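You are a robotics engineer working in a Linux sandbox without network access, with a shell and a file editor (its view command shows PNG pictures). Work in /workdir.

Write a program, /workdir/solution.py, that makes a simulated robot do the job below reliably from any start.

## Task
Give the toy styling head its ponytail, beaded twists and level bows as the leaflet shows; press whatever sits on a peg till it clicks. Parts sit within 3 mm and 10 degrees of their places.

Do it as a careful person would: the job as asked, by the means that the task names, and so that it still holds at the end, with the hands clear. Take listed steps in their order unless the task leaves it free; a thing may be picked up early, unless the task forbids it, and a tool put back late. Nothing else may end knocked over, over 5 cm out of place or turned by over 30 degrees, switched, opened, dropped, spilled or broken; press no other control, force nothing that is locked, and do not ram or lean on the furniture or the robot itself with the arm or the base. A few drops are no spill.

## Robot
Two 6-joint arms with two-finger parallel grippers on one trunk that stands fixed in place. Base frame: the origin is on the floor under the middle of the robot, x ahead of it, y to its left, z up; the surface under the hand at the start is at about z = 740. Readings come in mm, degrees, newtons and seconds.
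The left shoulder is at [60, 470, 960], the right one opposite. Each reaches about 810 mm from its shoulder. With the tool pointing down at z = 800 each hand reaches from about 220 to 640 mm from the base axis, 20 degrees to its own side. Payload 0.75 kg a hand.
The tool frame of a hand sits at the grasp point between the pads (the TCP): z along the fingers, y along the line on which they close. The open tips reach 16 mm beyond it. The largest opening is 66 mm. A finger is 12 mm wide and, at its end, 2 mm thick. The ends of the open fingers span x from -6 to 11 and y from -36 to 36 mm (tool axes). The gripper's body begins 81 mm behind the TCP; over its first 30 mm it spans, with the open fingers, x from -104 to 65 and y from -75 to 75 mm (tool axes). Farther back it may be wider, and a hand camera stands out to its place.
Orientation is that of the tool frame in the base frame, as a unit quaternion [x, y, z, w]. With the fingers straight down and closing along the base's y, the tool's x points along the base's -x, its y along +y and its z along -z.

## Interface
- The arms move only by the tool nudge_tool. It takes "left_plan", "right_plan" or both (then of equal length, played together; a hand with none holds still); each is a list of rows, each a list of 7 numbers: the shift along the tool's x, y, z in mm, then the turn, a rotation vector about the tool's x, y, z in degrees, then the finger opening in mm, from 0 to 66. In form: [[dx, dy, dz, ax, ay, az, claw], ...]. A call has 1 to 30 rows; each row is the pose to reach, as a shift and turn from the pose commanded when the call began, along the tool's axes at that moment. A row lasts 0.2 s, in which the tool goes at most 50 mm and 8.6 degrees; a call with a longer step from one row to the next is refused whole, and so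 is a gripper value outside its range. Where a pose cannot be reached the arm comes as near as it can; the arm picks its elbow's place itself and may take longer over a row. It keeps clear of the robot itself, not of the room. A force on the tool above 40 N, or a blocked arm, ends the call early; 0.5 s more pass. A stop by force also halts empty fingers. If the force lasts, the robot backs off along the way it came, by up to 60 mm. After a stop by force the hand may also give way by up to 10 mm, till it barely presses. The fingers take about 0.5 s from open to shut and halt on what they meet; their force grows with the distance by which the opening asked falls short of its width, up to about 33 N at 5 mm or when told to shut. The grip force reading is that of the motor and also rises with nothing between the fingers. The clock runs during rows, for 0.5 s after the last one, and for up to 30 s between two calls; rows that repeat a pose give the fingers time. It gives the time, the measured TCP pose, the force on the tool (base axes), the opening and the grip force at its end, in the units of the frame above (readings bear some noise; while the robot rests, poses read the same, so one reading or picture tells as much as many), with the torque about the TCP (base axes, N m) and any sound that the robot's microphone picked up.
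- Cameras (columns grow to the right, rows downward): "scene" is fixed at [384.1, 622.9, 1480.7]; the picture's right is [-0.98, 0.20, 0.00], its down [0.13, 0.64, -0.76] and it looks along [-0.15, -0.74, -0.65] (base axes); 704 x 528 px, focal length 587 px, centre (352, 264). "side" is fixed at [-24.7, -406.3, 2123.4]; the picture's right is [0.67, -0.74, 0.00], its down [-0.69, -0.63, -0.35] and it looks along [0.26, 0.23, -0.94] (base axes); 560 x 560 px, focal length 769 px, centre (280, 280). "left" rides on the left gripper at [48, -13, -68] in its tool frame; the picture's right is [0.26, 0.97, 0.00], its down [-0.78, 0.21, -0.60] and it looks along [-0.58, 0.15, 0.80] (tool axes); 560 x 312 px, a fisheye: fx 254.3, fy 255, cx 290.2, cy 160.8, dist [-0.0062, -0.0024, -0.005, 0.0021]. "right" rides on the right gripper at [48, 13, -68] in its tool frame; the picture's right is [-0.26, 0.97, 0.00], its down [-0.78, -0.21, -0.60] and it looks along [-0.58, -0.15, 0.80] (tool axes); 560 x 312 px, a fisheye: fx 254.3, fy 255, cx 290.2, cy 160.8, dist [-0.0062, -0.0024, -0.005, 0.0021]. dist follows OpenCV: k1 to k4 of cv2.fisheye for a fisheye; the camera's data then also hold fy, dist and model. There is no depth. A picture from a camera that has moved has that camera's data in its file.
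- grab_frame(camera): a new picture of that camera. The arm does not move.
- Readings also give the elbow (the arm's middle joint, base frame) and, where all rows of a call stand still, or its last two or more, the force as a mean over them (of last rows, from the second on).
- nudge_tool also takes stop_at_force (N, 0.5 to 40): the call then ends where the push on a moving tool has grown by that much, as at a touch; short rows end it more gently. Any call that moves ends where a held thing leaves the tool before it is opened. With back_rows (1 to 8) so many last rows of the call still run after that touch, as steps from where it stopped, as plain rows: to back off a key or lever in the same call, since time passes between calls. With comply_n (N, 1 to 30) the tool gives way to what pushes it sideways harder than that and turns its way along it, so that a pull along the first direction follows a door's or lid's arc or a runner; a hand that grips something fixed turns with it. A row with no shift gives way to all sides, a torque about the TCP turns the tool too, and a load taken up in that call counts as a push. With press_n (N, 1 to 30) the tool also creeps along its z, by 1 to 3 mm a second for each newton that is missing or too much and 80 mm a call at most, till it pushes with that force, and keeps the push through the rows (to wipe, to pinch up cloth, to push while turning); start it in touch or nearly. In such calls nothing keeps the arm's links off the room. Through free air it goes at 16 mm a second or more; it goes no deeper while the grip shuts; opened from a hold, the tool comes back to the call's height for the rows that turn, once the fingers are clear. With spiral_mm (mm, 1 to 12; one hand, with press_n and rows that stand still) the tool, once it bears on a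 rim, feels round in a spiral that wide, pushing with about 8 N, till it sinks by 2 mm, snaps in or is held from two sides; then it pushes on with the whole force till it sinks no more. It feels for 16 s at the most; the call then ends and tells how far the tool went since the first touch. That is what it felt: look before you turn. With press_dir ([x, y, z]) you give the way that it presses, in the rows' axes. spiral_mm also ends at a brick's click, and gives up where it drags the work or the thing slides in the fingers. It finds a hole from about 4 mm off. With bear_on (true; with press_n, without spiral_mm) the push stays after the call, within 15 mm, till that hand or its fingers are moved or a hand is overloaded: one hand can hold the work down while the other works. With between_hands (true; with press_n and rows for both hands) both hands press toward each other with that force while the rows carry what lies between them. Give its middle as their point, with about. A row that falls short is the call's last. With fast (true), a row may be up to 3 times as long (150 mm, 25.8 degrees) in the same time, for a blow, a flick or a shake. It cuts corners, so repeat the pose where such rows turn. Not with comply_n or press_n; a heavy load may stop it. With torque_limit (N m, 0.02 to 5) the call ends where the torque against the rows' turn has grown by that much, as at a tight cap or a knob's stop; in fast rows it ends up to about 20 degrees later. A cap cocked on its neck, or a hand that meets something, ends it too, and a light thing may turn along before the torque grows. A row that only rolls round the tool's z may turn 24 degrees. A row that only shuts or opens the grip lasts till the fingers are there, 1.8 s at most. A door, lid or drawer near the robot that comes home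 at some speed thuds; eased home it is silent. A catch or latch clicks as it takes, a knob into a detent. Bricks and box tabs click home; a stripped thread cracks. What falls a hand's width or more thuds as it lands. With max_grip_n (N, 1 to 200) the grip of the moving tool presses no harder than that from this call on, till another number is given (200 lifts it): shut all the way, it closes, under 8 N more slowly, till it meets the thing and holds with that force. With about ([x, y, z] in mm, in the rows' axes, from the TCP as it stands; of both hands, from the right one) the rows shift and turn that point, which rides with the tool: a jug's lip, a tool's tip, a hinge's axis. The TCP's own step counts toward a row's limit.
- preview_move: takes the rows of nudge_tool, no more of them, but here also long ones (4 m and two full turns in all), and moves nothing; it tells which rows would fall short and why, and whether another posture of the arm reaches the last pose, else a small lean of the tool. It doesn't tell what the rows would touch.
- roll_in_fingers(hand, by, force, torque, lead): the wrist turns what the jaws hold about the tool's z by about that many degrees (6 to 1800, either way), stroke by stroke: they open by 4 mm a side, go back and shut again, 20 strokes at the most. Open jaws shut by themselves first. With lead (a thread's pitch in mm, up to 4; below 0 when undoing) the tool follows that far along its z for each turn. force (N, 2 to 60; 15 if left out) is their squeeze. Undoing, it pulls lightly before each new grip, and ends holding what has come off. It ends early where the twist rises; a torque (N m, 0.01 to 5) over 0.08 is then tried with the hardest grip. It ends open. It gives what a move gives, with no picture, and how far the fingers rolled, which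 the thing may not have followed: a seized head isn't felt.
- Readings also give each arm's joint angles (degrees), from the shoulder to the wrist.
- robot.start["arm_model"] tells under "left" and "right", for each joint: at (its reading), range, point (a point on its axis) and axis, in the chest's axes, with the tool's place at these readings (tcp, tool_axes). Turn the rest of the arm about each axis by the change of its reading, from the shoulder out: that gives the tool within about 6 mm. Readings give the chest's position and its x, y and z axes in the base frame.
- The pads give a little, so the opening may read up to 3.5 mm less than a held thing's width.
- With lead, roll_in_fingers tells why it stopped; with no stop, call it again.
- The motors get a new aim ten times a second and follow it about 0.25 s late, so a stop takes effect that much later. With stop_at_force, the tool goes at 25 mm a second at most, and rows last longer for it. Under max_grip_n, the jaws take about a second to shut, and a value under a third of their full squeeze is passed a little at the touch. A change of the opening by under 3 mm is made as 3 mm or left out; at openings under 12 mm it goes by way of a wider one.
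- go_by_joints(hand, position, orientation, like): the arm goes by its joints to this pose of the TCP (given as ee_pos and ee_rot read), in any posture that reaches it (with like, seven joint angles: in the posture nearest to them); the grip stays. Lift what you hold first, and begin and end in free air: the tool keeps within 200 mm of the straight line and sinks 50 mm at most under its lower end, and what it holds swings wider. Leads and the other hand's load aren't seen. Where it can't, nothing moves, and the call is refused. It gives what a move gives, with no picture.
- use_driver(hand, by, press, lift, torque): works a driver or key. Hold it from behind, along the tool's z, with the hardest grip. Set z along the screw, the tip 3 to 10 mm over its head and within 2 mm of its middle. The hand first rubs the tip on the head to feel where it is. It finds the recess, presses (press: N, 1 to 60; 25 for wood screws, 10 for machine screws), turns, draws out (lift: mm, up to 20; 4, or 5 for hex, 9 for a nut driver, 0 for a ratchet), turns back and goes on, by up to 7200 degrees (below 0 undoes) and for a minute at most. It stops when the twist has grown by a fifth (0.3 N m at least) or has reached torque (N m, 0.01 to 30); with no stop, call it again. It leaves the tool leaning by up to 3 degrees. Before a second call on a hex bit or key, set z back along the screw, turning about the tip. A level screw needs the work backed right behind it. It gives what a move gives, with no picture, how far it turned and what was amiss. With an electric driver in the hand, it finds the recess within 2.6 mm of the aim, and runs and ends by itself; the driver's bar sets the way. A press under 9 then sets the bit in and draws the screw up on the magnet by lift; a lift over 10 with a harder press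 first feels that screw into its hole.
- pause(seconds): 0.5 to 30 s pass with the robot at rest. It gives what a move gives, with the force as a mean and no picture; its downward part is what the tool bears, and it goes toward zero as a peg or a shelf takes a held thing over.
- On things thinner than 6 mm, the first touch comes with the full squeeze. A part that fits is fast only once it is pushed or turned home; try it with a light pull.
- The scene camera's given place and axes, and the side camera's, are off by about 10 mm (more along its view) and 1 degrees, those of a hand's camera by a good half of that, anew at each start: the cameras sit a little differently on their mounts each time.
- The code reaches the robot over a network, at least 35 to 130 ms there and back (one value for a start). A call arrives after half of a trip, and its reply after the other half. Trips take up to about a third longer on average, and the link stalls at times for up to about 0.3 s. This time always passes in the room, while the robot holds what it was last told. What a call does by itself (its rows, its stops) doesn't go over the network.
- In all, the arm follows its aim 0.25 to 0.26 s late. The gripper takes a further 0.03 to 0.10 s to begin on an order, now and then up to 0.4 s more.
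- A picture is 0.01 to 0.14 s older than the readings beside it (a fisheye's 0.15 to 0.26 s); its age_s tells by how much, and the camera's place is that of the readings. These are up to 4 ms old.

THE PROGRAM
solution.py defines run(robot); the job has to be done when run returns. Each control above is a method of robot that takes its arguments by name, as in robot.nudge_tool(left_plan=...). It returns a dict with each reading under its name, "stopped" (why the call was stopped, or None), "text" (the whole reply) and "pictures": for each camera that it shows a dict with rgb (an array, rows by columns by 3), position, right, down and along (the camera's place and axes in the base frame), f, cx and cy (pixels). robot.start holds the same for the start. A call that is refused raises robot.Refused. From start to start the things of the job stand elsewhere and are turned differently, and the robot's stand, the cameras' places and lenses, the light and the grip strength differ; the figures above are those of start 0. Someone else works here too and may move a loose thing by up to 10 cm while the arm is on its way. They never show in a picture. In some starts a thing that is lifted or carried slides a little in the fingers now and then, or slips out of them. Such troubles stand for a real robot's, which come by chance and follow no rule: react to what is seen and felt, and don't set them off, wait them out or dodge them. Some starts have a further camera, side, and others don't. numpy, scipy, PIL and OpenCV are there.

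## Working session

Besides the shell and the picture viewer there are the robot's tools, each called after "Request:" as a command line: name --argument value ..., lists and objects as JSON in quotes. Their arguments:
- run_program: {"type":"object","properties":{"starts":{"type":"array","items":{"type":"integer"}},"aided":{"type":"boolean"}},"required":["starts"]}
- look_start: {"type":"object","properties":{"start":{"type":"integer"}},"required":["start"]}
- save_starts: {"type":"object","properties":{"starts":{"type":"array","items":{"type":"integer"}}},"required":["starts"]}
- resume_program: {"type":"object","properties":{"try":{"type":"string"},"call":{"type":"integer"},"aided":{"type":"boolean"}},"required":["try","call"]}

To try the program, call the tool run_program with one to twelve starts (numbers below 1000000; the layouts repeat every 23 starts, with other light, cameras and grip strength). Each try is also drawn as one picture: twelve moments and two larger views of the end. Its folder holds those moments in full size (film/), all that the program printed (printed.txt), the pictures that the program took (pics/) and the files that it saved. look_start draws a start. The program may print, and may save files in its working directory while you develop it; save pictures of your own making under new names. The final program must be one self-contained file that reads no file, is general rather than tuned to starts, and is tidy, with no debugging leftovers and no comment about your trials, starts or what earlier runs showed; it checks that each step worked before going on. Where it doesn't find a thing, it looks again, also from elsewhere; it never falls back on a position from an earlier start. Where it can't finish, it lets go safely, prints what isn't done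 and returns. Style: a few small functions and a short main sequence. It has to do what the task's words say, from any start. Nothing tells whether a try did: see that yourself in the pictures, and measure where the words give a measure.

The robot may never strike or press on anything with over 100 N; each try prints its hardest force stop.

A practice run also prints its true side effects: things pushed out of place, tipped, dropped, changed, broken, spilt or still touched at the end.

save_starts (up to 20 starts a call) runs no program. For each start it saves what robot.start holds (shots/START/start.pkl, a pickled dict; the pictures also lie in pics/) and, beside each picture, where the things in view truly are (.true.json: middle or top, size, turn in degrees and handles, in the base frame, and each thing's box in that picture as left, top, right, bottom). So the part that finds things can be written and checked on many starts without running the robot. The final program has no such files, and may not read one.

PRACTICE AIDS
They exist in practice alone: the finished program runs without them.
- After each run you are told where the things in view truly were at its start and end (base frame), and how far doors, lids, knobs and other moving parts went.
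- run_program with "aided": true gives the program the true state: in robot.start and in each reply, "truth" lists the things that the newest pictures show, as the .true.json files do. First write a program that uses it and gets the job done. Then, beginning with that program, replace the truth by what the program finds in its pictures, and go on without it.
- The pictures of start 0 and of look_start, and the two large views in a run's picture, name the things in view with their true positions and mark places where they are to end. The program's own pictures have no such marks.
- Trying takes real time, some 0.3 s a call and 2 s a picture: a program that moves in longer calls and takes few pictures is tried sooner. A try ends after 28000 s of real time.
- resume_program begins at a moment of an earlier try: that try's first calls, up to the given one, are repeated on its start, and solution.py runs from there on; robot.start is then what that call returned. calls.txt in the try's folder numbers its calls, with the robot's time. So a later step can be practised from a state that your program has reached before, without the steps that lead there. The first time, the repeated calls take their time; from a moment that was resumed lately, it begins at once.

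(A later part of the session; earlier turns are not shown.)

```bash
cd /workdir && cat src/e_plan.py src/f_arm.py
```

```text
# ---------------------------------------------------------------- planning

TILTS = {False: (-50, -44, -38, -28, -14, 0, 10, 20, 28, 36, 44),
         True: (-140, -130, -120, -105, -90, -75, -60, -50, -40, -20, 0, 20, 50, 60, 75, 90, 105, 120, 135)}
HOVER = 45      # distance from which a part is looked at and taken
STANDOFF = 25   # distance from the tip of a pin at which a part is lined up
# The robot refuses to bring these spheres round its gripper any nearer to the edge (x, z) of its stand.
GUARD = np.array([(0, 52, -86, 38), (0, -52, -86, 38), (-93, 0, -113, 34), (-46, 0, -117, 40), (57, 0, -82, 19), (0, 0, -152, 48),
                  (0, 0, -197, 50), (0, 37, -49, 40), (0, -37, -49, 40), (0, 34, 11, 17), (0, -34, 11, 17)], float)
STAND = (169, 829)


def obstacles(world, leave_out=()):
    """Spheres that fill the arms' bases, all things that have been seen, and the easel and wall behind the head."""
    spheres = [[(60, y, z, 90) for y in (-470, 470) for z in (860, 930)]]
    if world.head.known:
        easel = world.easel()
        sheet = apply(easel, corners([37], np.arange(-180, 181, 30), np.arange(0, 271, 30)))
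        edges = apply(easel, np.r_[corners([11], (-210, 210), np.arange(0, 291, 15)), corners([11], np.arange(-195, 196, 15), [288])])
        spheres += [[(*p, 40) for p in sheet], [(*p, 14) for p in edges], [(easel[0, 3] + 190 + 1e6, 0, TABLE, 1e6)]]
    spheres += [spheres_of(b, b.place()) for b in world.things if b.known and b not in leave_out]
    return np.concatenate(spheres)


def gripper_boxes(opening):
    """The gripper as boxes in the tool's frame: (low corner, high corner, the room it should be left)."""
    boxes = [((-22, -76, -102), (24, 76, -66), 3), ((-114, -24, -143), (22, 24, -92), 4),
             ((24, -26, -96), (67, 26, -68), 3), ((-48, -48, -230), (48, 48, -138), 4)]
    for x0, x1, thickness, z0, z1, room in ((-2.5, 8, 3.5, 12, 16, 0), (-4.5, 10, 5.7, 6, 12, 0), (-7.5, 12.5, 10.7, -6, 6, 0),
                                            (-13, 16, 17.5, -22, -6, 0), (-18, 24, 25, -34, -22, 1), (-23, 30, 36, -70, -34, 1)):
        boxes += [((x0, opening / 2, z0), (x1, opening / 2 + thickness, z1), room),
                  ((x0, -opening / 2 - thickness, z0), (x1, -opening / 2, z1), room)]
    return boxes


def box_clearance(frames, boxes, spheres):
    """For each frame, how far its boxes stay from all spheres, up to 30 mm."""
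    centres = apply(inv(frames), spheres[:, :3])
    lows, highs, _ = zip(*boxes)
    near = norm(np.clip(centres, np.min(lows, 0), np.max(highs, 0)) - centres, axis=-1) < spheres[:, 3] + 35
    gaps, centres = np.full(near.shape, 30.0), centres[near]
    gaps[near] = np.min([norm(np.clip(centres, low, high) - centres, axis=-1) - room for low, high, room in boxes], 0) \
        - np.broadcast_to(spheres[:, 3], near.shape)[near]
    return np.minimum(gaps.min(-1), 30)


def off_stand(tools):
    return (norm(np.maximum(apply(tools, GUARD[:, :3])[..., ::2] - STAND, 0), axis=-1) - GUARD[:, 3]).min(-1)


def clearance(side, q, boxes, spheres):
    """How far the gripper and the forearm stay from all spheres, and how far the gripper stays over the table."""
    frames = links(side, q)
    room = np.min([box_clearance(frames[-1], boxes, spheres), off_stand(frames[-1]) - 9,
                   box_clearance(frames[2], [((-35, -35, 0), (35, 35, 330), 5)], spheres)], 0)
    heights = [apply(frames[-1], corners(*zip(low, high)))[..., 2].min(-1) - extra for low, high, extra in boxes]
    return room, np.min(heights, 0) - TABLE


def strain(q):
    """How awkward a posture is: infinite beyond the joints' range, large with a straight elbow or wrist."""
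    _, lean, elbow, twist, wrist, roll = np.moveaxis(q, -1, 0)
    cost = (3 * ramp(lean, 62, 69) ** 2 + 6 * ramp(lean, 69, 70.2) + 3 * ramp(elbow, 70, 32) ** 2 + (twist / 120) ** 2
            + 2 * ramp(wrist, 40, 15) ** 2 + (roll / 300) ** 2)
    return np.where(((q > LOWEST) & (q < HIGHEST)).all(-1), cost, np.inf)


def stroke_costs(side, strokes, boxes, spheres):
    """The cost of each stroke, a row of tool poses: infinite where it is out of reach or runs into something."""
    q = inverse(side, strokes)
    costs = strain(q).max(-1)
    fine = np.isfinite(costs)
    if fine.any():
        room, height = clearance(side, q[fine], boxes, spheres)
        room, height = room.min(-1), height.min(-1)
        cramp = 9 * ramp(room, 8, -3) ** 2 + 30 * ramp(room, -3, -8) + 2 * ramp(height, 0.5, -1)
        costs[fine] += np.where((room > -8) & (height > -1), cramp, np.inf)
    return costs


def grasp(hold, tilt, skew=0.0, pad=PAD[3]):
    """The tool's pose in a part's frame, with the hold at this point of the pads.

    The tilt leans the tool from the part's axis, so that the camera comes nearer to that axis.
    A skew is undone by the part itself as the fingers close on it.
    """
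    return hold.place @ turn('x', skew) @ turn('y', 180 + tilt) @ shift(pad[..., 0] - 2.7, 0, pad[..., 1] - 16)


def grips(shape):
    return [(number, hold, tilt) for number, hold in enumerate(shape.holds) for tilt in TILTS[shape.lies]]


def spins(shape, step=15):
    return turn('z', np.arange(0, 360, step if shape.round else 180))


def backed_off(tools):
    return tools[..., None, :, :] @ shift(z=-np.array([0, HOVER / 2, HOVER]))


def fitting_costs(side, seats, step, held, hold, spheres):
    """The cost of lowering a part, held so, onto each of the seats, pressing it and leaving it there.

    A press aims the soft shoulder well ahead, and that aim too has to keep off the robot's stand.
    """
    home, down = seats @ inv(held), seats[:, None] @ shift(z=np.array([step.travel + STANDOFF, step.travel / 2])) @ inv(held)
    costs = stroke_costs(side, np.concatenate([down, backed_off(home)], 1), gripper_boxes(hold.opening), spheres)
    aim = inverse(side, home) + [0, 2.5, 0, 0, 0, 0]
    aim[:, 0] += np.clip(side * np.cross(seats[:, :3, 2], seats[:, :3, 3] - shoulder(side))[:, 2] / 38, -6, 6)
    return costs + 6 * step.clicks * ramp(off_stand(forward(side, aim)), 12, -12)


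class Take(NamedTuple):
    cost: float
    hand: str
    hold: Hold
    tool: np.ndarray    # the tool's pose in the part's frame as the fingers close
    spin: np.ndarray    # the turn of the hold about the part's axis


def takes(shape, pose, spheres, thorough=False, failed=()):
    """For each hand, hold and tilt, the best way to take a part that rests at this pose, shunning failed tool poses."""
    best, turns = {}, spins(shape, 6 if thorough else 15)
    for number, hold, tilt in grips(shape):
        skews = np.unique(np.linspace(-hold.skew, hold.skew, 7) * thorough)
        tools = pose @ turns[:, None, None] @ grasp(hold, tilt, skews[:, None], hold.pads)
        reach = hold.opening / 2 + 2
        clear = apply(tools, corners((-2.5, 8), (-reach, reach), [16]))[..., 2].min(-1) > TABLE + 1.5
        spin, skew = np.nonzero(clear.any(-1) & (tools[..., 0, 2, 2] < -0.55))
        pad = clear[spin, skew].argmax(-1)
        tools, extra = tools[spin, skew, pad], abs(skews[skew]) / 12 + 4 * ramp(pad, 2, 13) ** 2 + (not hold.firm)
        extra += sum(3 * (norm((tools - tool)[:, :3] * [1, 1, 1, 0.015], axis=(1, 2)) < 0.5) for tool in failed)
        for hand, side in SIDES.items() if len(tools) else []:
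            costs = stroke_costs(side, backed_off(tools), gripper_boxes(hold.opening), spheres) + extra
            k = costs.argmin()
            best[hand, number, tilt] = Take(costs[k], hand, hold, inv(pose) @ tools[k], turns[spin[k]])
    return best


def seat_costs(world, part, carrier, step):
    """For each hand, firm hold and tilt, how well a part can be brought to its seat."""
    shape, costs = part.shape, {}
    seats, spheres = carrier.place() @ step.seat @ spins(shape), obstacles(world, [part] + stack(world, carrier))
    for (hand, side), (number, hold, tilt) in product(SIDES.items(), grips(shape)):
        if hold.firm:
            lean = ((tilt - 50) / 90) ** 2 if shape.lies else ((tilt - 28) / 35) ** 2
            costs[hand, number, tilt] = fitting_costs(side, seats, step, inv(grasp(hold, tilt)), hold, spheres).min() + lean
    return costs


def stack(world, carrier):
    """The parts on the same pin as a part that goes onto this carrier."""
    return [part for part in world.parts if carrier is not world.head and carrier in (part, part.parent)]


def best_take(options, onward):
    """The take that costs least together with what comes after it."""
    return min((take._replace(cost=take.cost + onward.get(key, np.inf)) for key, take in options.items()),
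               key=lambda take: take.cost)


def free_spots(world, part):
    """Poses on the mat, well clear of all else, where a part can be put down to be taken anew."""
    spheres, shape, head = obstacles(world, [part]), part.shape, world.head.pose[:2, 3]
    spheres = spheres[spheres[:, 2] < TABLE + 220]
    spots = [head + (x, y) for x in range(-200, 41, 30) for y in range(-260, 261, 30)
             if (norm(spheres[:, :2] - head - (x, y), axis=1) - spheres[:, 3]).min() > (45 if shape.lies else 32)]
    spots.sort(key=lambda spot: norm(spot - (310, 0.3 * part.pose[1, 3])))
    yaws = range(0, 360, 45) if shape.lies else [0] if shape.round else range(0, 180, 45)
    return [shift(x, y, TABLE) @ turn('z', yaw) @ shape.rest for x, y in spots[:36:3] for yaw in yaws]


def plan_carry(world, part, carrier, step, failed=()):
    """How to take a part, and the spot on the mat where it has to be put down on its way, if any."""
    shape, spheres = part.shape, obstacles(world, [part])
    sources, seats = takes(shape, part.pose, spheres, False, failed), seat_costs(world, part, carrier, step)
    if best_take(sources, seats).cost > 3:
        sources = takes(shape, part.pose, spheres, True, failed)
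    best = best_take(sources, seats), None
    for spot in free_spots(world, part):
        if best[0].cost <= min(take.cost for take in sources.values()) + min(seats.values()) + 4.5:
            break
        between = takes(shape, spot, spheres)
        onward = best_take(between, seats).cost + 3
        take = best_take(sources, {key: down.cost + onward for key, down in between.items()})
        if take.cost < best[0].cost:
            best = take, spot
    return best


def route(side, start, goal, boxes, spheres):
    """The least clearance on the way from start to goal, and its postures: straight, else with the arm raised."""
    routes = []
    for rise, fold in product((0, 6, 12, 20, 30, 42), (0, 1, -0.5)):
        lift = np.array([0, -rise, fold * rise, 0, 0, 0])
        stops = np.array([start, start + lift, goal + lift, goal])
        if rise and ((stops[1:3, 1:3] < [-90, 20]).any() or (stops[1:3, 2] > 170).any()):
            continue
        q = np.concatenate([np.linspace(a, b, 2 + int(abs(b - a).max() / 2)) for a, b in zip(stops, stops[1:])])
        at = forward(side, q)[:, :3, 3]
        wanted = np.minimum(0.3 * np.minimum(norm(at - at[0], axis=1), norm(at - at[-1], axis=1)), 25)
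        room = np.minimum(*clearance(side, q, boxes, spheres))
        routes.append(((room - wanted).min(), room.min() - min(room[0], 0), stops))
        if routes[-1][0] > 0:
            break
    return max(routes, key=lambda r: r[0])[1:]
# ---------------------------------------------------------------- moving an arm

PARKED = np.array([10.0, -25, 105, 0, 95, 0])
WOBBLE = np.array([0.6, 0.6, 0.6, 0.12, 0.12, 0.12])    # what the joint offsets leave unexplained
SAG = np.array([0, 0.14, 0.15, 0.5, 0.35, 0])           # degrees for each N m of weight
GIVE = np.array([0.75, 0.22, 0.25, 0.7, 0.56, 3])       # degrees for each N m of push
PLAY = np.array([0.22, 0.1, 0.5, 0.2, 0.35, 0.2])       # how far a joint trails its aim
LOADED_PLAY = np.array([0, 0.08, 0, 0, 0, 0])           # and how much more for each N m


def joint_angles(reply, name):
    """An arm's joint readings, refined by the reading of its tool's pose."""
    q = np.delete(reply[name + '_joint angles'], 2)
    pose = shift(*reply[name + '_ee_pos'])
    pose[:3, :3] = Rotation.from_quat(reply[name + '_ee_rot']).as_matrix()
    weights = np.array([8, 8, 8, 15, 15, 15])
    rows = np.r_[jacobian(SIDES[name], q) * weights[:, None], 25 * np.eye(6)]
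    miss = np.r_[to_vector(inv(forward(SIDES[name], q)) @ pose) * weights, np.zeros(6)]
    return q + np.linalg.lstsq(rows, miss, rcond=None)[0]


class Hand:
    """One arm with its gripper and camera. Its soft joints are aimed ahead of where they are to go."""

    def __init__(self, robot, world, name):
        self.robot, self.world, self.name, self.side = robot, world, name, SIDES[name]
        self.joints = world.add(Joints(self.side), [1, 1, 1, 2.5, 2.5, 2.5])
        self.tool = world.add(Body('tool', self.joints), WOBBLE)
        self.camera = world.add(Body('camera', self.tool, camera_mount(self.side)), [5, 5, 6, 0.6, 0.6, 0.6])
        self.camera.fingers = [world.add(Body('finger', self.tool), np.full(6, 0.1)) for _ in range(2)]
        self.opening, self.way, self.learnt = 66, np.zeros(6), np.zeros((2, 6))
        self.clicked = False
        self.read(robot.start)
        self.aim, self.aim_sure = self.q, False

    @property
    def q(self):
        return self.joints.reading

    @property
    def load(self):
        return next(iter(self.world.held(self.tool)), None)

    def read(self, reply):
        q = joint_angles(reply, self.name)
        share = np.exp(-(abs(q - self.q) @ [6, 6, 6, 2, 2, 1] + 1) / 200)
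        self.world.fade(self.tool, share)
        self.world.loosen(self.tool, WOBBLE * np.sqrt(1 - share ** 2))
        self.tool.pose = to_pose(to_vector(self.tool.pose) * share)
        self.joints.reading, self.gap = q, reply[self.name + '_finger_gap']
        for finger, side in zip(self.camera.fingers, (1, -1)):
            finger.pieces = finger_pieces(self.gap, side)
        self.clicked |= any(sound in reply.get('text', '') for sound in ('snap', 'click'))
        self.force = np.array(reply[self.name + '_contact_force'])

    def nudge(self, rows):
        """Sends rows; tells whether they all ran. After a call that ends early the arm is aimed where it stands."""
        plan = [[*map(float, row), float(self.opening)] for row in rows]
        reply = self.robot.nudge_tool(**{self.name + '_plan': plan})
        self.read(reply)
        ended_early = reply['stopped'] or 'out of reach' in reply['text']
        if ended_early:
            self.aim, self.aim_sure, self.way = self.q, False, np.zeros(6)
            self.regain_aim()
        if self.load and self.gap < 3:
            self.world.lose(self.load)
            raise Setback('the part slipped out of the fingers')
        return not ended_early

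    def send(self, aims, pace=40):
        """Runs through these joint aims at so many mm a row; tells whether it got to the end."""
        rows = []
        for a, b in zip([self.aim] + aims, aims):
            probe = forward(self.side, np.linspace(a, b, 9))
            steps = np.array([to_vector(step) for step in inv(probe[:-1]) @ probe[1:]])
            length = max(norm(steps[:, :3], axis=1).max() / pace, norm(steps[:, 3:], axis=1).max() / 8)
            rows += list(np.linspace(a, b, 2 + int(8 * length))[1:])
        rows.append(aims[-1])
        for first in range(0, len(rows), 24):
            batch, start = rows[first:first + 24], inv(forward(self.side, self.aim))
            self.aim = batch[-1]
            if not self.nudge([to_vector(start @ forward(self.side, row)) for row in batch]):
                return False
        return True

    def posture(self, tool):
        """The joint readings at which the tool truly has this pose."""
        return inverse(self.side, tool @ inv(self.tool.pose)) - self.joints.offsets

    def lead(self, q, way):
        """How far ahead of q the joints must be aimed to get there when they move this way."""
        load = gravity(self.side, q)
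        return way * (PLAY + LOADED_PLAY * abs(load)) - SAG * load + np.where(way > 0, *self.learnt) * abs(way)

    def move(self, postures, pace=40, learn=True):
        """Goes through these postures, and in free air learns how far the joints trail."""
        aims, here = [], self.q
        for q in postures:
            self.way = np.where(abs(q - here) > 0.02, np.sign(q - here), self.way)
            aims.append(q + self.lead(q, self.way))
            here = q
        arrived = self.send(aims, pace)
        if learn and arrived and self.aim_sure:
            self.learnt += 0.4 * np.clip(here - self.q, -0.4, 0.4) * [self.way > 0, self.way < 0]
        return arrived

    def glide(self, *goals, pace=15, learn=True):
        """Takes the tool through these poses along straight lines."""
        poses = [self.tool.place()]
        for goal in goals:
            start, change = poses[-1], to_vector(inv(poses[-1]) @ goal)
            poses += [start @ to_pose(change * share) for share in np.linspace(0, 1, 2 + int(norm(change[:3]) / pace))[1:]]
        self.move(list(self.posture(np.array(poses[1:]))), pace, learn)

    def settle(self, goal, tolerance):
        """Brings the tool to a pose, if need be less exactly than asked; tells whether it came near."""
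        for slack in (1, 1.3, 1.8, 2.7, 4.5):
            self.glide(goal)
            if norm((inv(goal) @ self.tool.place())[:3, 3] / tolerance) < slack:
                return True
        return False

    def back_off(self):
        self.glide(self.tool.place() @ shift(z=-HOVER), learn=False)

    def jump(self, q):
        """Goes to a posture by the joints, which also makes the aim known exactly."""
        aim = forward(self.side, q)
        self.read(self.robot.go_by_joints(hand=self.name, position=aim[:3, 3].tolist(), like=np.insert(q, 2, 0).tolist(),
                                          orientation=Rotation.from_matrix(aim[:3, :3]).as_quat().tolist()))
        self.aim, self.aim_sure = q, True

    def regain_aim(self):
        with suppress(self.robot.Refused):
            if not self.aim_sure:
                self.jump(self.q + self.lead(self.q, self.way))

    def boxes(self):
        boxes = gripper_boxes(self.opening or self.gap)
        if self.load:
            points = apply(self.load.pose, self.load.points())
            boxes.append((points.min(0), points.max(0), 0))
        return boxes

    def travel(self, goal):
        """Goes to a posture round everything that is in the way."""
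        for _ in range(2):
            self.regain_aim()
            offsets = self.joints.offsets
            room, stops = route(self.side, self.q + offsets, goal + offsets, self.boxes(), obstacles(self.world, [self.load]))
            if room < -1: print('   route', room.round(1))  # DEV
            if room < -8:
                raise Setback('there is no clear way for the arm')
            if self.move(list(stops[1:] - offsets)):
                return
        raise Setback('the arm was stopped on its way')

    def grip(self, opening):
        self.opening = opening
        self.nudge(np.zeros((4, 6)))

    def press(self, force):
        """Pushes the held part along its axis for a moment."""
        rows = adjoint(inv(self.load.pose)) @ jacobian(self.side, self.q)
        slack = self.q + self.lead(self.q, np.zeros(6))
        torque = -force * rows[2] / 1000 / RAD
        friction = self.q + self.lead(self.q, np.clip(2 * torque, -1, 1)) - slack
        self.send([slack + np.clip(GIVE * torque + 0.7 * friction, -6, 6)] * 3, 6)

    def relax(self):
        self.way = np.zeros(6)
        self.send([self.q + self.lead(self.q, self.way)], 8)

    def look(self, at=None):
        """Takes a picture and learns from it. The part held, or the loose part looked at, may have moved."""
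        world, picture = self.world, Picture(self.robot.grab_frame(camera=self.name)['pictures'][self.name])
        if self.load and self.load.shape.lies:
            world.swivel(self.camera, picture, self.load)
        world.observe(self.camera, picture, (self.load, SLID) if self.load else (at, MOVED))
        if at and at.known and at.shape.lies and world.reverse(self.camera, picture, at):
            world.observe(self.camera, picture)
        if not self.load and world.discover(self.camera, picture):
            world.observe(self.camera, picture)
        if world.head.known:
            world.vote_for_easel(self.camera, picture)

    def viewpoint(self, eye, target, roll=None):
        """The best posture from which the camera, near eye, looks at target; None if there is none."""
        cameras = frame(eye, np.subtract(target, eye), [1, 0.1, 0]) @ turn('z', np.arange(0, 360, 15))
        tools = cameras @ turn('x', -8) @ inv(self.camera.pose)
        q = self.posture(tools)
        costs = strain(q) + (abs(q[:, 5] - (self.q[5] if roll is None else roll)) / 60) ** 2
        costs[np.minimum(*clearance(self.side, inverse(self.side, tools), self.boxes(), obstacles(self.world))) < 20] = np.inf
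        return q[costs.argmin()] if np.isfinite(costs.min()) else None
```

```bash
cd /workdir && cat src/g_task.py; cat dev.py; cat ed.py t32.py t33.py
```

```text
# ---------------------------------------------------------------- finding things

# Where a hand's camera stands (x, y toward its own side, height), where it looks, and the roll of the wrist.
OVERVIEWS = [((330, 90, 400), (380, 20), 40), ((400, 140, 390), (500, 60), -60), ((420, 330, 340), (470, 260), -30),
             ((300, 300, 330), (320, 240), 60), ((300, 120, 370), (290, 40), 130)]


def use(hands, name):
    """Gets the other hand out of the way of this one."""
    for hand in hands.values():
        if hand.name != name and abs(hand.q - PARKED).max() > 5:
            hand.travel(PARKED)
    return hands.get(name)


def views(world):
    """Viewpoints as (hand, eye, target, roll): first of the whole mat, then from all round the head."""
    for (name, side), (eye, target, roll) in product(SIDES.items(), OVERVIEWS):
        mirror = np.array([1, -side, 1])
        yield name, eye * mirror + TABLE * UP, np.r_[target, TABLE] * mirror, roll
    for (name, side), angle in product(SIDES.items(), (-70, -110, -150)) if world.head.known else []:
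        around = world.head.pose @ turn('z', side * angle)
        yield name, (around @ [190, 0, 250, 1])[:3], (around @ turn('z', -side * angle / 6) @ [100, 0, 0, 1])[:3], None


def search(world, hands, find):
    """Looks from one viewpoint after another till find() gives something, and returns that."""
    for name, *view in views(world):
        if found := find():
            return found
        q = hands[name].viewpoint(*view)
        if q is not None:
            with suppress(Setback):
                use(hands, name).travel(q)
                hands[name].look()
    return find()


# ---------------------------------------------------------------- handling a part

STRIDE = 6.5    # how far a part is lowered at a time
NEARLY = 5.5    # a part this near to its seat is on its pin
# Where a part is tried, one place after the other, off the axis on which its pin is seen.
TRIES = np.array([np.sqrt(k) * np.array([np.cos(2.4 * k), np.sin(2.4 * k)]) for k in range(10)])


def approach(hand, part, take):
    """Brings the open fingers round a part on the mat, looking on the way."""
    def room():
        q = inverse(hand.side, backed_off(part.pose @ take.tool))
        return clearance(hand.side, q, hand.boxes(), obstacles(hand.world, [part]))[0].min()

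    hand.opening = take.hold.opening
    planned, least_room = part.pose @ take.tool, min(room() - 2, -4)
    hand.travel(hand.posture(planned @ shift(z=-HOVER)))
    for back in (HOVER / 2, 0):
        hand.look(part)
        if part.fit is not None and part.fit < SEEN:
            hand.world.lose(part)
        if not part.known or norm((part.pose @ take.tool - planned)[:3, 3]) > 15:
            raise Setback('the part is no longer where it was')
        if room() < least_room:
            raise Setback('something is in the way')
        if not hand.settle(part.pose @ take.tool @ shift(z=-back), 1.2 + back / 5):
            hand.back_off()
            raise Setback('the hand does not get to the part')


def pick(hand, part, take):
    """Takes a part from the mat and lifts it."""
    approach(hand, part, take)
    hand.look()
    note = f'   at {to_vector(inv(part.pose @ take.tool) @ hand.tool.place())[:3].round(1)} fit {part.fit or 0:.2f}'  # DEV
    hand.grip(0)
    note += f' gap {hand.gap - take.hold.width:.1f}'  # DEV
    if hand.gap < 3 or (take.hold.firm and not -4.5 < hand.gap - take.hold.width < 2):
        print(note)  # DEV
        hand.grip(take.hold.opening)
        hand.back_off()
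        raise Setback('the fingers did not close on the part as meant')
    hand.world.put(part, hand.tool, squared(inv(hand.tool.place()) @ part.pose, part.shape, take), [1, 0.4, 1, 1, 2, 1])
    before = part.pose  # DEV
    hand.back_off()
    hand.look()
    print(note, f'held {part.fit or 0:.2f}', (inv(before) @ part.pose)[:3, 3].round(1), to_vector(part.pose @ inv(before))[3:].round())  # DEV


def squared(pose, shape, take):
    """The pose in the tool's frame that a part takes on when the fingers close on it."""
    hold = pose @ take.spin @ take.hold.place
    between = frame(hold[:3, 3] * [1, 0, 1], hold[:3, 2] * [1, 0, 1], hold[:3, 0])
    return shift(y=-hold[1, 3]) @ pose if shape.ball else between @ inv(hold) @ pose


def has_turned(part, earlier_pose):
    return norm(to_vector(inv(earlier_pose) @ part.pose)[3:]) > 8


def cheapest(costs):
    if costs.min() > 20:
        raise Setback('the part cannot be brought there as it is held')
    if costs.min() > 6: print('   stroke cost', costs.min().round(1))  # DEV
    return costs.argmin()


def let_go(hand, hold, carrier, pose, doubt):
    part = hand.load
    hand.world.put(part, carrier, pose, doubt)
    hand.grip(hold.opening)
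    hand.back_off()
    hand.look(None if carrier else part)
    print(f'   left {part.fit or 0:.2f} {part.in_view:.2f}', to_vector(inv(pose) @ part.pose).round(1))  # DEV


def over_table(tools, opening):
    """These tool poses, raised as far as it takes to keep the fingertips off the table."""
    tips = apply(tools, corners((-2.5, 8), (-opening / 2 - 3.5, opening / 2 + 3.5), [16]))
    return shift(z=np.maximum(TABLE + 1 - tips[..., 2].min(-1), 0)) @ tools


def put_down(hand, hold, spots):
    """Sets the held part down on the mat, at the one of these spots that suits best."""
    part = hand.load
    spots = (np.array(spots)[:, None] @ spins(part.shape, 6 if len(spots) == 1 else 30)).reshape(-1, 4, 4)
    for _ in range(3):
        planned = part.pose
        strokes = backed_off(over_table(spots @ inv(planned), hold.opening))
        spot = spots[cheapest(stroke_costs(hand.side, strokes, gripper_boxes(hold.opening), obstacles(hand.world, [part])))]
        hand.travel(hand.posture(spot @ inv(planned) @ shift(z=-HOVER)))
        hand.look()
        if not has_turned(part, planned):
            break
    down = over_table(shift(z=-0.5) @ spot @ inv(part.pose), hold.opening)
    hand.glide(shift(z=6) @ down)
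    hand.glide(down, learn=False)
    let_go(hand, hold, None, spot, [3, 3, 0.2, 0.2, 0.2, 0.1 if part.shape.round and not part.shape.lies else 10])


def put_back(hand, hold):
    """Frees the hand. A part that cannot be laid as it was is let go as it hangs, right on the mat."""
    part = hand.load
    spots = np.array(free_spots(hand.world, part))
    with suppress(Setback):
        put_down(hand, hold, spots)
    if hand.load:
        hanging = turn('z', np.arange(0, 360, 90)) @ turn('y', 180) @ part.pose
        hanging = shift(z=-apply(hanging, part.points())[..., 2].min()) @ hanging
        places = np.unique(spots[:, :2, 3], axis=0)
        put_down(hand, hold, (shift(*places.T, TABLE)[:, None] @ hanging).reshape(-1, 4, 4))
        hand.world.lose(part)


class Fitting:
    """Brings the part in a hand onto its pin."""

    def __init__(self, hand, hold, carrier, step):
        self.hand, self.hold, self.part, self.carrier, self.step = hand, hold, hand.load, carrier, step
        self.seat = step.seat
        self.drift = np.zeros(2)    # how far aside of its aim the part tends to land

    def tool_at(self, height, aside=(0, 0)):
        return self.carrier.place() @ self.seat @ shift(*aside, height) @ inv(self.part.pose)

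    def position(self):
        """Where the part is from its seat: aside (x, y) and height."""
        at = (inv(self.carrier.place() @ self.seat) @ self.part.place())[:3, 3]
        return at[:2], at[2]

    def show(self, text):  # DEV
        self.note += f' {text}' + ','.join(f'{v:.1f}' for v in np.r_[self.position()])  # DEV

    def line_up(self, from_the_sides):
        """Looks at the pin and the part, and holds the part just over the pin's tip."""
        hand, tip, seats = self.hand, self.step.travel, self.step.seat @ spins(self.part.shape)
        planned, spheres = self.part.pose, obstacles(hand.world, [self.part] + stack(hand.world, self.carrier))
        self.seat = seats[cheapest(fitting_costs(hand.side, self.carrier.place() @ seats, self.step, planned, self.hold, spheres))]
        for side in (40, -40) if from_the_sides else []:
            view = self.tool_at(tip) @ shift(0, side, -60)
            if stroke_costs(hand.side, view[None, None], hand.boxes(), obstacles(hand.world, [self.part]))[0] < 8:
                hand.travel(hand.posture(view))
                hand.look()
        hand.travel(hand.posture(self.tool_at(tip + STANDOFF)))
        for height in (tip + 10, tip + 3):
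            hand.look()
            if has_turned(self.part, planned):
                return False
            if not hand.settle(self.tool_at(height), [1.2, 1.2, 1.5] if height < tip + 5 else 5):
                return False
        return True

    def advance(self, goal, aside):
        """Lowers the part to this height, with a light push if need be; tells whether it got there."""
        enough = max(goal + 2.5, NEARLY)
        self.hand.glide(self.tool_at(goal, aside - self.drift), pace=4, learn=False)
        if self.position()[1] > enough:
            self.drift += np.clip(0.4 * (self.position()[0] - aside), -0.6, 0.6)
            self.show('(')  # DEV
            self.hand.press(7)
            self.show('p' if self.position()[1] < enough else 'X')  # DEV
        if enough < self.position()[1] < self.step.travel - 1 and not self.hand.clicked:
            self.hand.press(13)
            self.show('q' if self.position()[1] < enough else 'Y')  # DEV
        return self.position()[1] < enough

    def lower(self, spread):
        """Lowers the part along the pin. Where it catches, it is lifted and tried again a little aside."""
        tries, goal, self.drift = list(spread * TRIES), np.inf, np.zeros(2)
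        while goal > 0 and not self.hand.clicked:
            goal = max(self.position()[1] - STRIDE, -0.5)
            if not self.advance(goal, tries[0]):
                del tries[0]
                if not tries:
                    return False
                self.lift_to(tries[0] - self.drift)
                goal = np.inf
        return True

    def lift_to(self, anew):
        """Moves a part that has caught aside. If it caught above the pin's tip, it reaches farther than it seemed to."""
        self.part.pose = self.part.pose @ shift(z=-np.clip(self.position()[1] - self.step.travel - 1.5, 0, 4))
        aside, height = self.position()
        self.hand.glide(self.tool_at(height + 4, aside), self.tool_at(height + 8, anew),
                        self.tool_at(height + 2.5, anew), pace=4, learn=False)

    def on_pin(self):
        aside, height = self.position()
        return norm(aside) < 5 and -3.5 < height < NEARLY + 1

    def press_home(self):
        self.show('down ')  # DEV
        for force in (10, 15, 20, 25, 30, 34) if self.step.clicks else []:
            if self.on_pin() and not self.hand.clicked:
                self.hand.press(force)
                if self.hand.clicked or force > 33: self.show(f'{force}N({-self.hand.force @ -(self.carrier.place() @ self.seat)[:3, 2]:.0f}) ')  # DEV
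        self.hand.relax()
        return self.hand.clicked if self.step.clicks else self.on_pin()

    def run(self):
        for attempt in range(3):
            self.hand.clicked = False
            if self.line_up(self.part.shape.lies or attempt > 0):
                self.note = f'   fit {self.part.fit or 0:.2f} {self.carrier.fit or 0:.2f}'; self.show('lined ')  # DEV
                if self.lower(0.7 + 0.3 * attempt) and self.press_home():
                    print(self.note, 'tool', (self.part.pose[:3, :3] @ np.r_[self.position()]).round(1))  # DEV
                    doubt = [0.2, 0.2, 0.3, 1, 1, 0.5] if self.step.clicks else [0.8, 0.8, 0.5, 2, 2, 0.1]
                    return let_go(self.hand, self.hold, self.carrier, self.seat, doubt)
                print(self.note)  # DEV
                self.hand.glide(self.tool_at(self.step.travel + STANDOFF, self.position()[0]), pace=5, learn=False)
                self.hand.look()
        raise Setback('the part does not go onto its pin')


# ---------------------------------------------------------------- the job

def choose(world, carrier, step, failed):
    """Which part to take for a step, how, and where to put it down on the way; None if none can be taken."""
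    plans = [(part, *plan_carry(world, part, carrier, step, failed)) for part in world.held(None) if part.name == step.part]
    return min((plan for plan in plans if plan[1].cost < np.inf), key=lambda plan: plan[1].cost, default=None)


def check_seated(world, hands, part):
    if not search(world, hands, lambda: (part.fit or 0) > SEEN):
        world.lose(part)
        raise Setback('the part is not to be seen on its pin')


def do_step(world, hands, step):
    carrier = next(thing for thing in world.things if thing.name == step.onto)
    failed = []
    for _ in range(10):
        plan = search(world, hands, lambda: choose(world, carrier, step, failed))
        if not plan:
            raise Stuck('it is nowhere to be seen, or out of reach')
        part, take, spot = plan
        print(step.part, take.hand, round(take.cost, 1), 'tilt', round(np.degrees(np.arccos(-take.tool[2, 2])) * np.sign((inv(take.spin) @ take.tool)[2, 0])), 'relay' if spot is not None else '', '#', hands['left'].robot.n)  # DEV
        hand, tool = hands[take.hand], part.pose @ take.tool
        try:
            pick(use(hands, take.hand), part, take)
            if spot is None:
                Fitting(hand, take.hold, carrier, step).run()
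                return check_seated(world, hands, part)
            put_down(hand, take.hold, [spot])
        except (Setback, hand.robot.Refused) as setback:
            print(f'{step.part}: {setback}')
            failed.append(tool)
            if hand.load:
                put_back(hand, take.hold)
    raise Stuck('it kept going wrong')


def run(robot):
    world = World()
    hands = {name: Hand(robot, world, name) for name in SIDES}
    steps = list(STEPS)
    try:
        for hand in hands.values():
            hand.jump(PARKED)
        if not search(world, hands, lambda: world.head.known):
            raise Stuck('the head is nowhere to be seen')
        search(world, hands, lambda: not world.missing())
        print('easel', (inv(world.head.pose) @ world.easel())[:2, 3], 'missing', [b.name for b in world.missing()])  # DEV
        while steps:
            do_step(world, hands, steps[0])
            del steps[0]
    except (Stuck, Setback, robot.Refused) as trouble:
        print(f'Not done: {", ".join(step.part for step in steps)}. The {steps[0].part}: {trouble}.')
    with suppress(Setback, robot.Refused):
        use(hands, None)
    return world  # DEV
import pickle as _pk, time as _tm
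np.set_printoptions(suppress=True,linewidth=200,precision=2)
class Dev:
    def __init__(s,robot):
        s.r=robot; s.start=robot.start; s.Refused=robot.Refused; s.log=[('start',{},s.strip(robot.start))]; s.n=0
    def strip(s,rep):
        rep=dict(rep)
        if rep.get('pictures'): rep['pictures']={c:{k:v for k,v in p.items() if k!='rgb'} for c,p in rep['pictures'].items()}
        return rep
    def __getattr__(s,name):
        def call(**kw):
            s.n+=1
            try: rep=getattr(s.r,name)(**kw)
            except s.Refused as e:
                s.log.append((name,kw,{'refused':str(e)})); print('#',s.n,'REFUSED',name,e); raise
            s.log.append((name,kw,s.strip(rep)))
            if rep.get('stopped'): rep_s=rep['stopped'].split(':')[-1].split(';')[0][:60]
            extra=[l for l in rep.get('text','').split('\n') if name!='grab_frame' and l and not l.startswith(('left_','right_','chest','t:','left joints','right joints','stop'))]
            extra=[l[:150] for l in extra if l!='heard: snap']
            if extra or rep.get('stopped'): print('#',s.n,name[:5],rep.get('stopped') and rep_s,*extra)
            return rep
        return call
    def save(s): _pk.dump(s.log,open('log.pkl','wb'))
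_run=run
def run(robot):
    d=Dev(robot); t0=_tm.time(); c0=_tm.process_time()
    import builtins,sys,io; buf=io.StringIO(); out=sys.stdout; sys.stdout=buf
    try: _run(d)
    finally:
        sys.stdout=out; d.save(); open('notes.txt','w').write(buf.getvalue()); print(*[l for l in buf.getvalue().splitlines() if l.startswith('Not done')],'calls',d.n,'real',round(_tm.time()-t0),'cpu',round(_tm.process_time()-c0))
def rel(world,a,b,seat=np.eye(4)):
    n=len(world.covariance); T=inv(a.place())@b.place(); R=b.sensitivity(n)-adjoint(inv(T))@a.sensitivity(n)
    return np.sqrt(np.diag(R@world.covariance@R.T)).round(1)
def sub(f,a,b,n=1):
    s=open(f).read(); assert s.count(a)>=1,(f,a); open(f,'w').write(s.replace(a,b) if n==0 else s.replace(a,b,n))
GEO,B,C,D,P,A,G=[f'src/{n}.py' for n in 'a_geom b_shapes c_vision d_world e_plan f_arm g_task'.split()]
from tools import *
import io,contextlib
# replay up to a call and keep the world
def upto(run_,last):
    r=Replay(run_,last); keep={}
    _i=Hand.__init__
    def init(s,*a): _i(s,*a); keep[s.name]=s
    Hand.__init__=init
    try:
        with contextlib.redirect_stdout(io.StringIO()): run(r)
    except End: pass
    Hand.__init__=_i
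    return r,keep['left'].world,keep
from t32 import *
# crops of one part in each picture: run name first last
name=sys.argv[2].replace('_',' '); _l=Hand.look; ims=[]
def look(s,*a):
    _l(s,*a); r=s.robot
    for p in s.world.parts:
      if p.name==name and p.known and r.n>=int(sys.argv[3]):
        pic=Picture(dict(r.log[r.n][2]['pictures'][s.name],rgb=r.rgb)); u=pic.project((inv(s.camera.place())@p.place()@[0,0,15,1])[:3])
        if pic.shows(u):
            im=overlay(s.world,s.camera,pic,r.rgb,3); im=cv2.getRectSubPix(im,(280,280),tuple(map(float,u*3)))
            cv2.putText(im,f'{r.n} {p.fit or 0:.2f} v{p.in_view:.2f} {np.degrees(np.arctan2(p.pose[1,2],p.pose[0,2])):.0f}',(3,16),0,.6,(0,0,255),2); ims.append(im)
Hand.look=look
upto(sys.argv[1],int(sys.argv[4])); mont(ims[:30],'v/a.png',6,.9)
```

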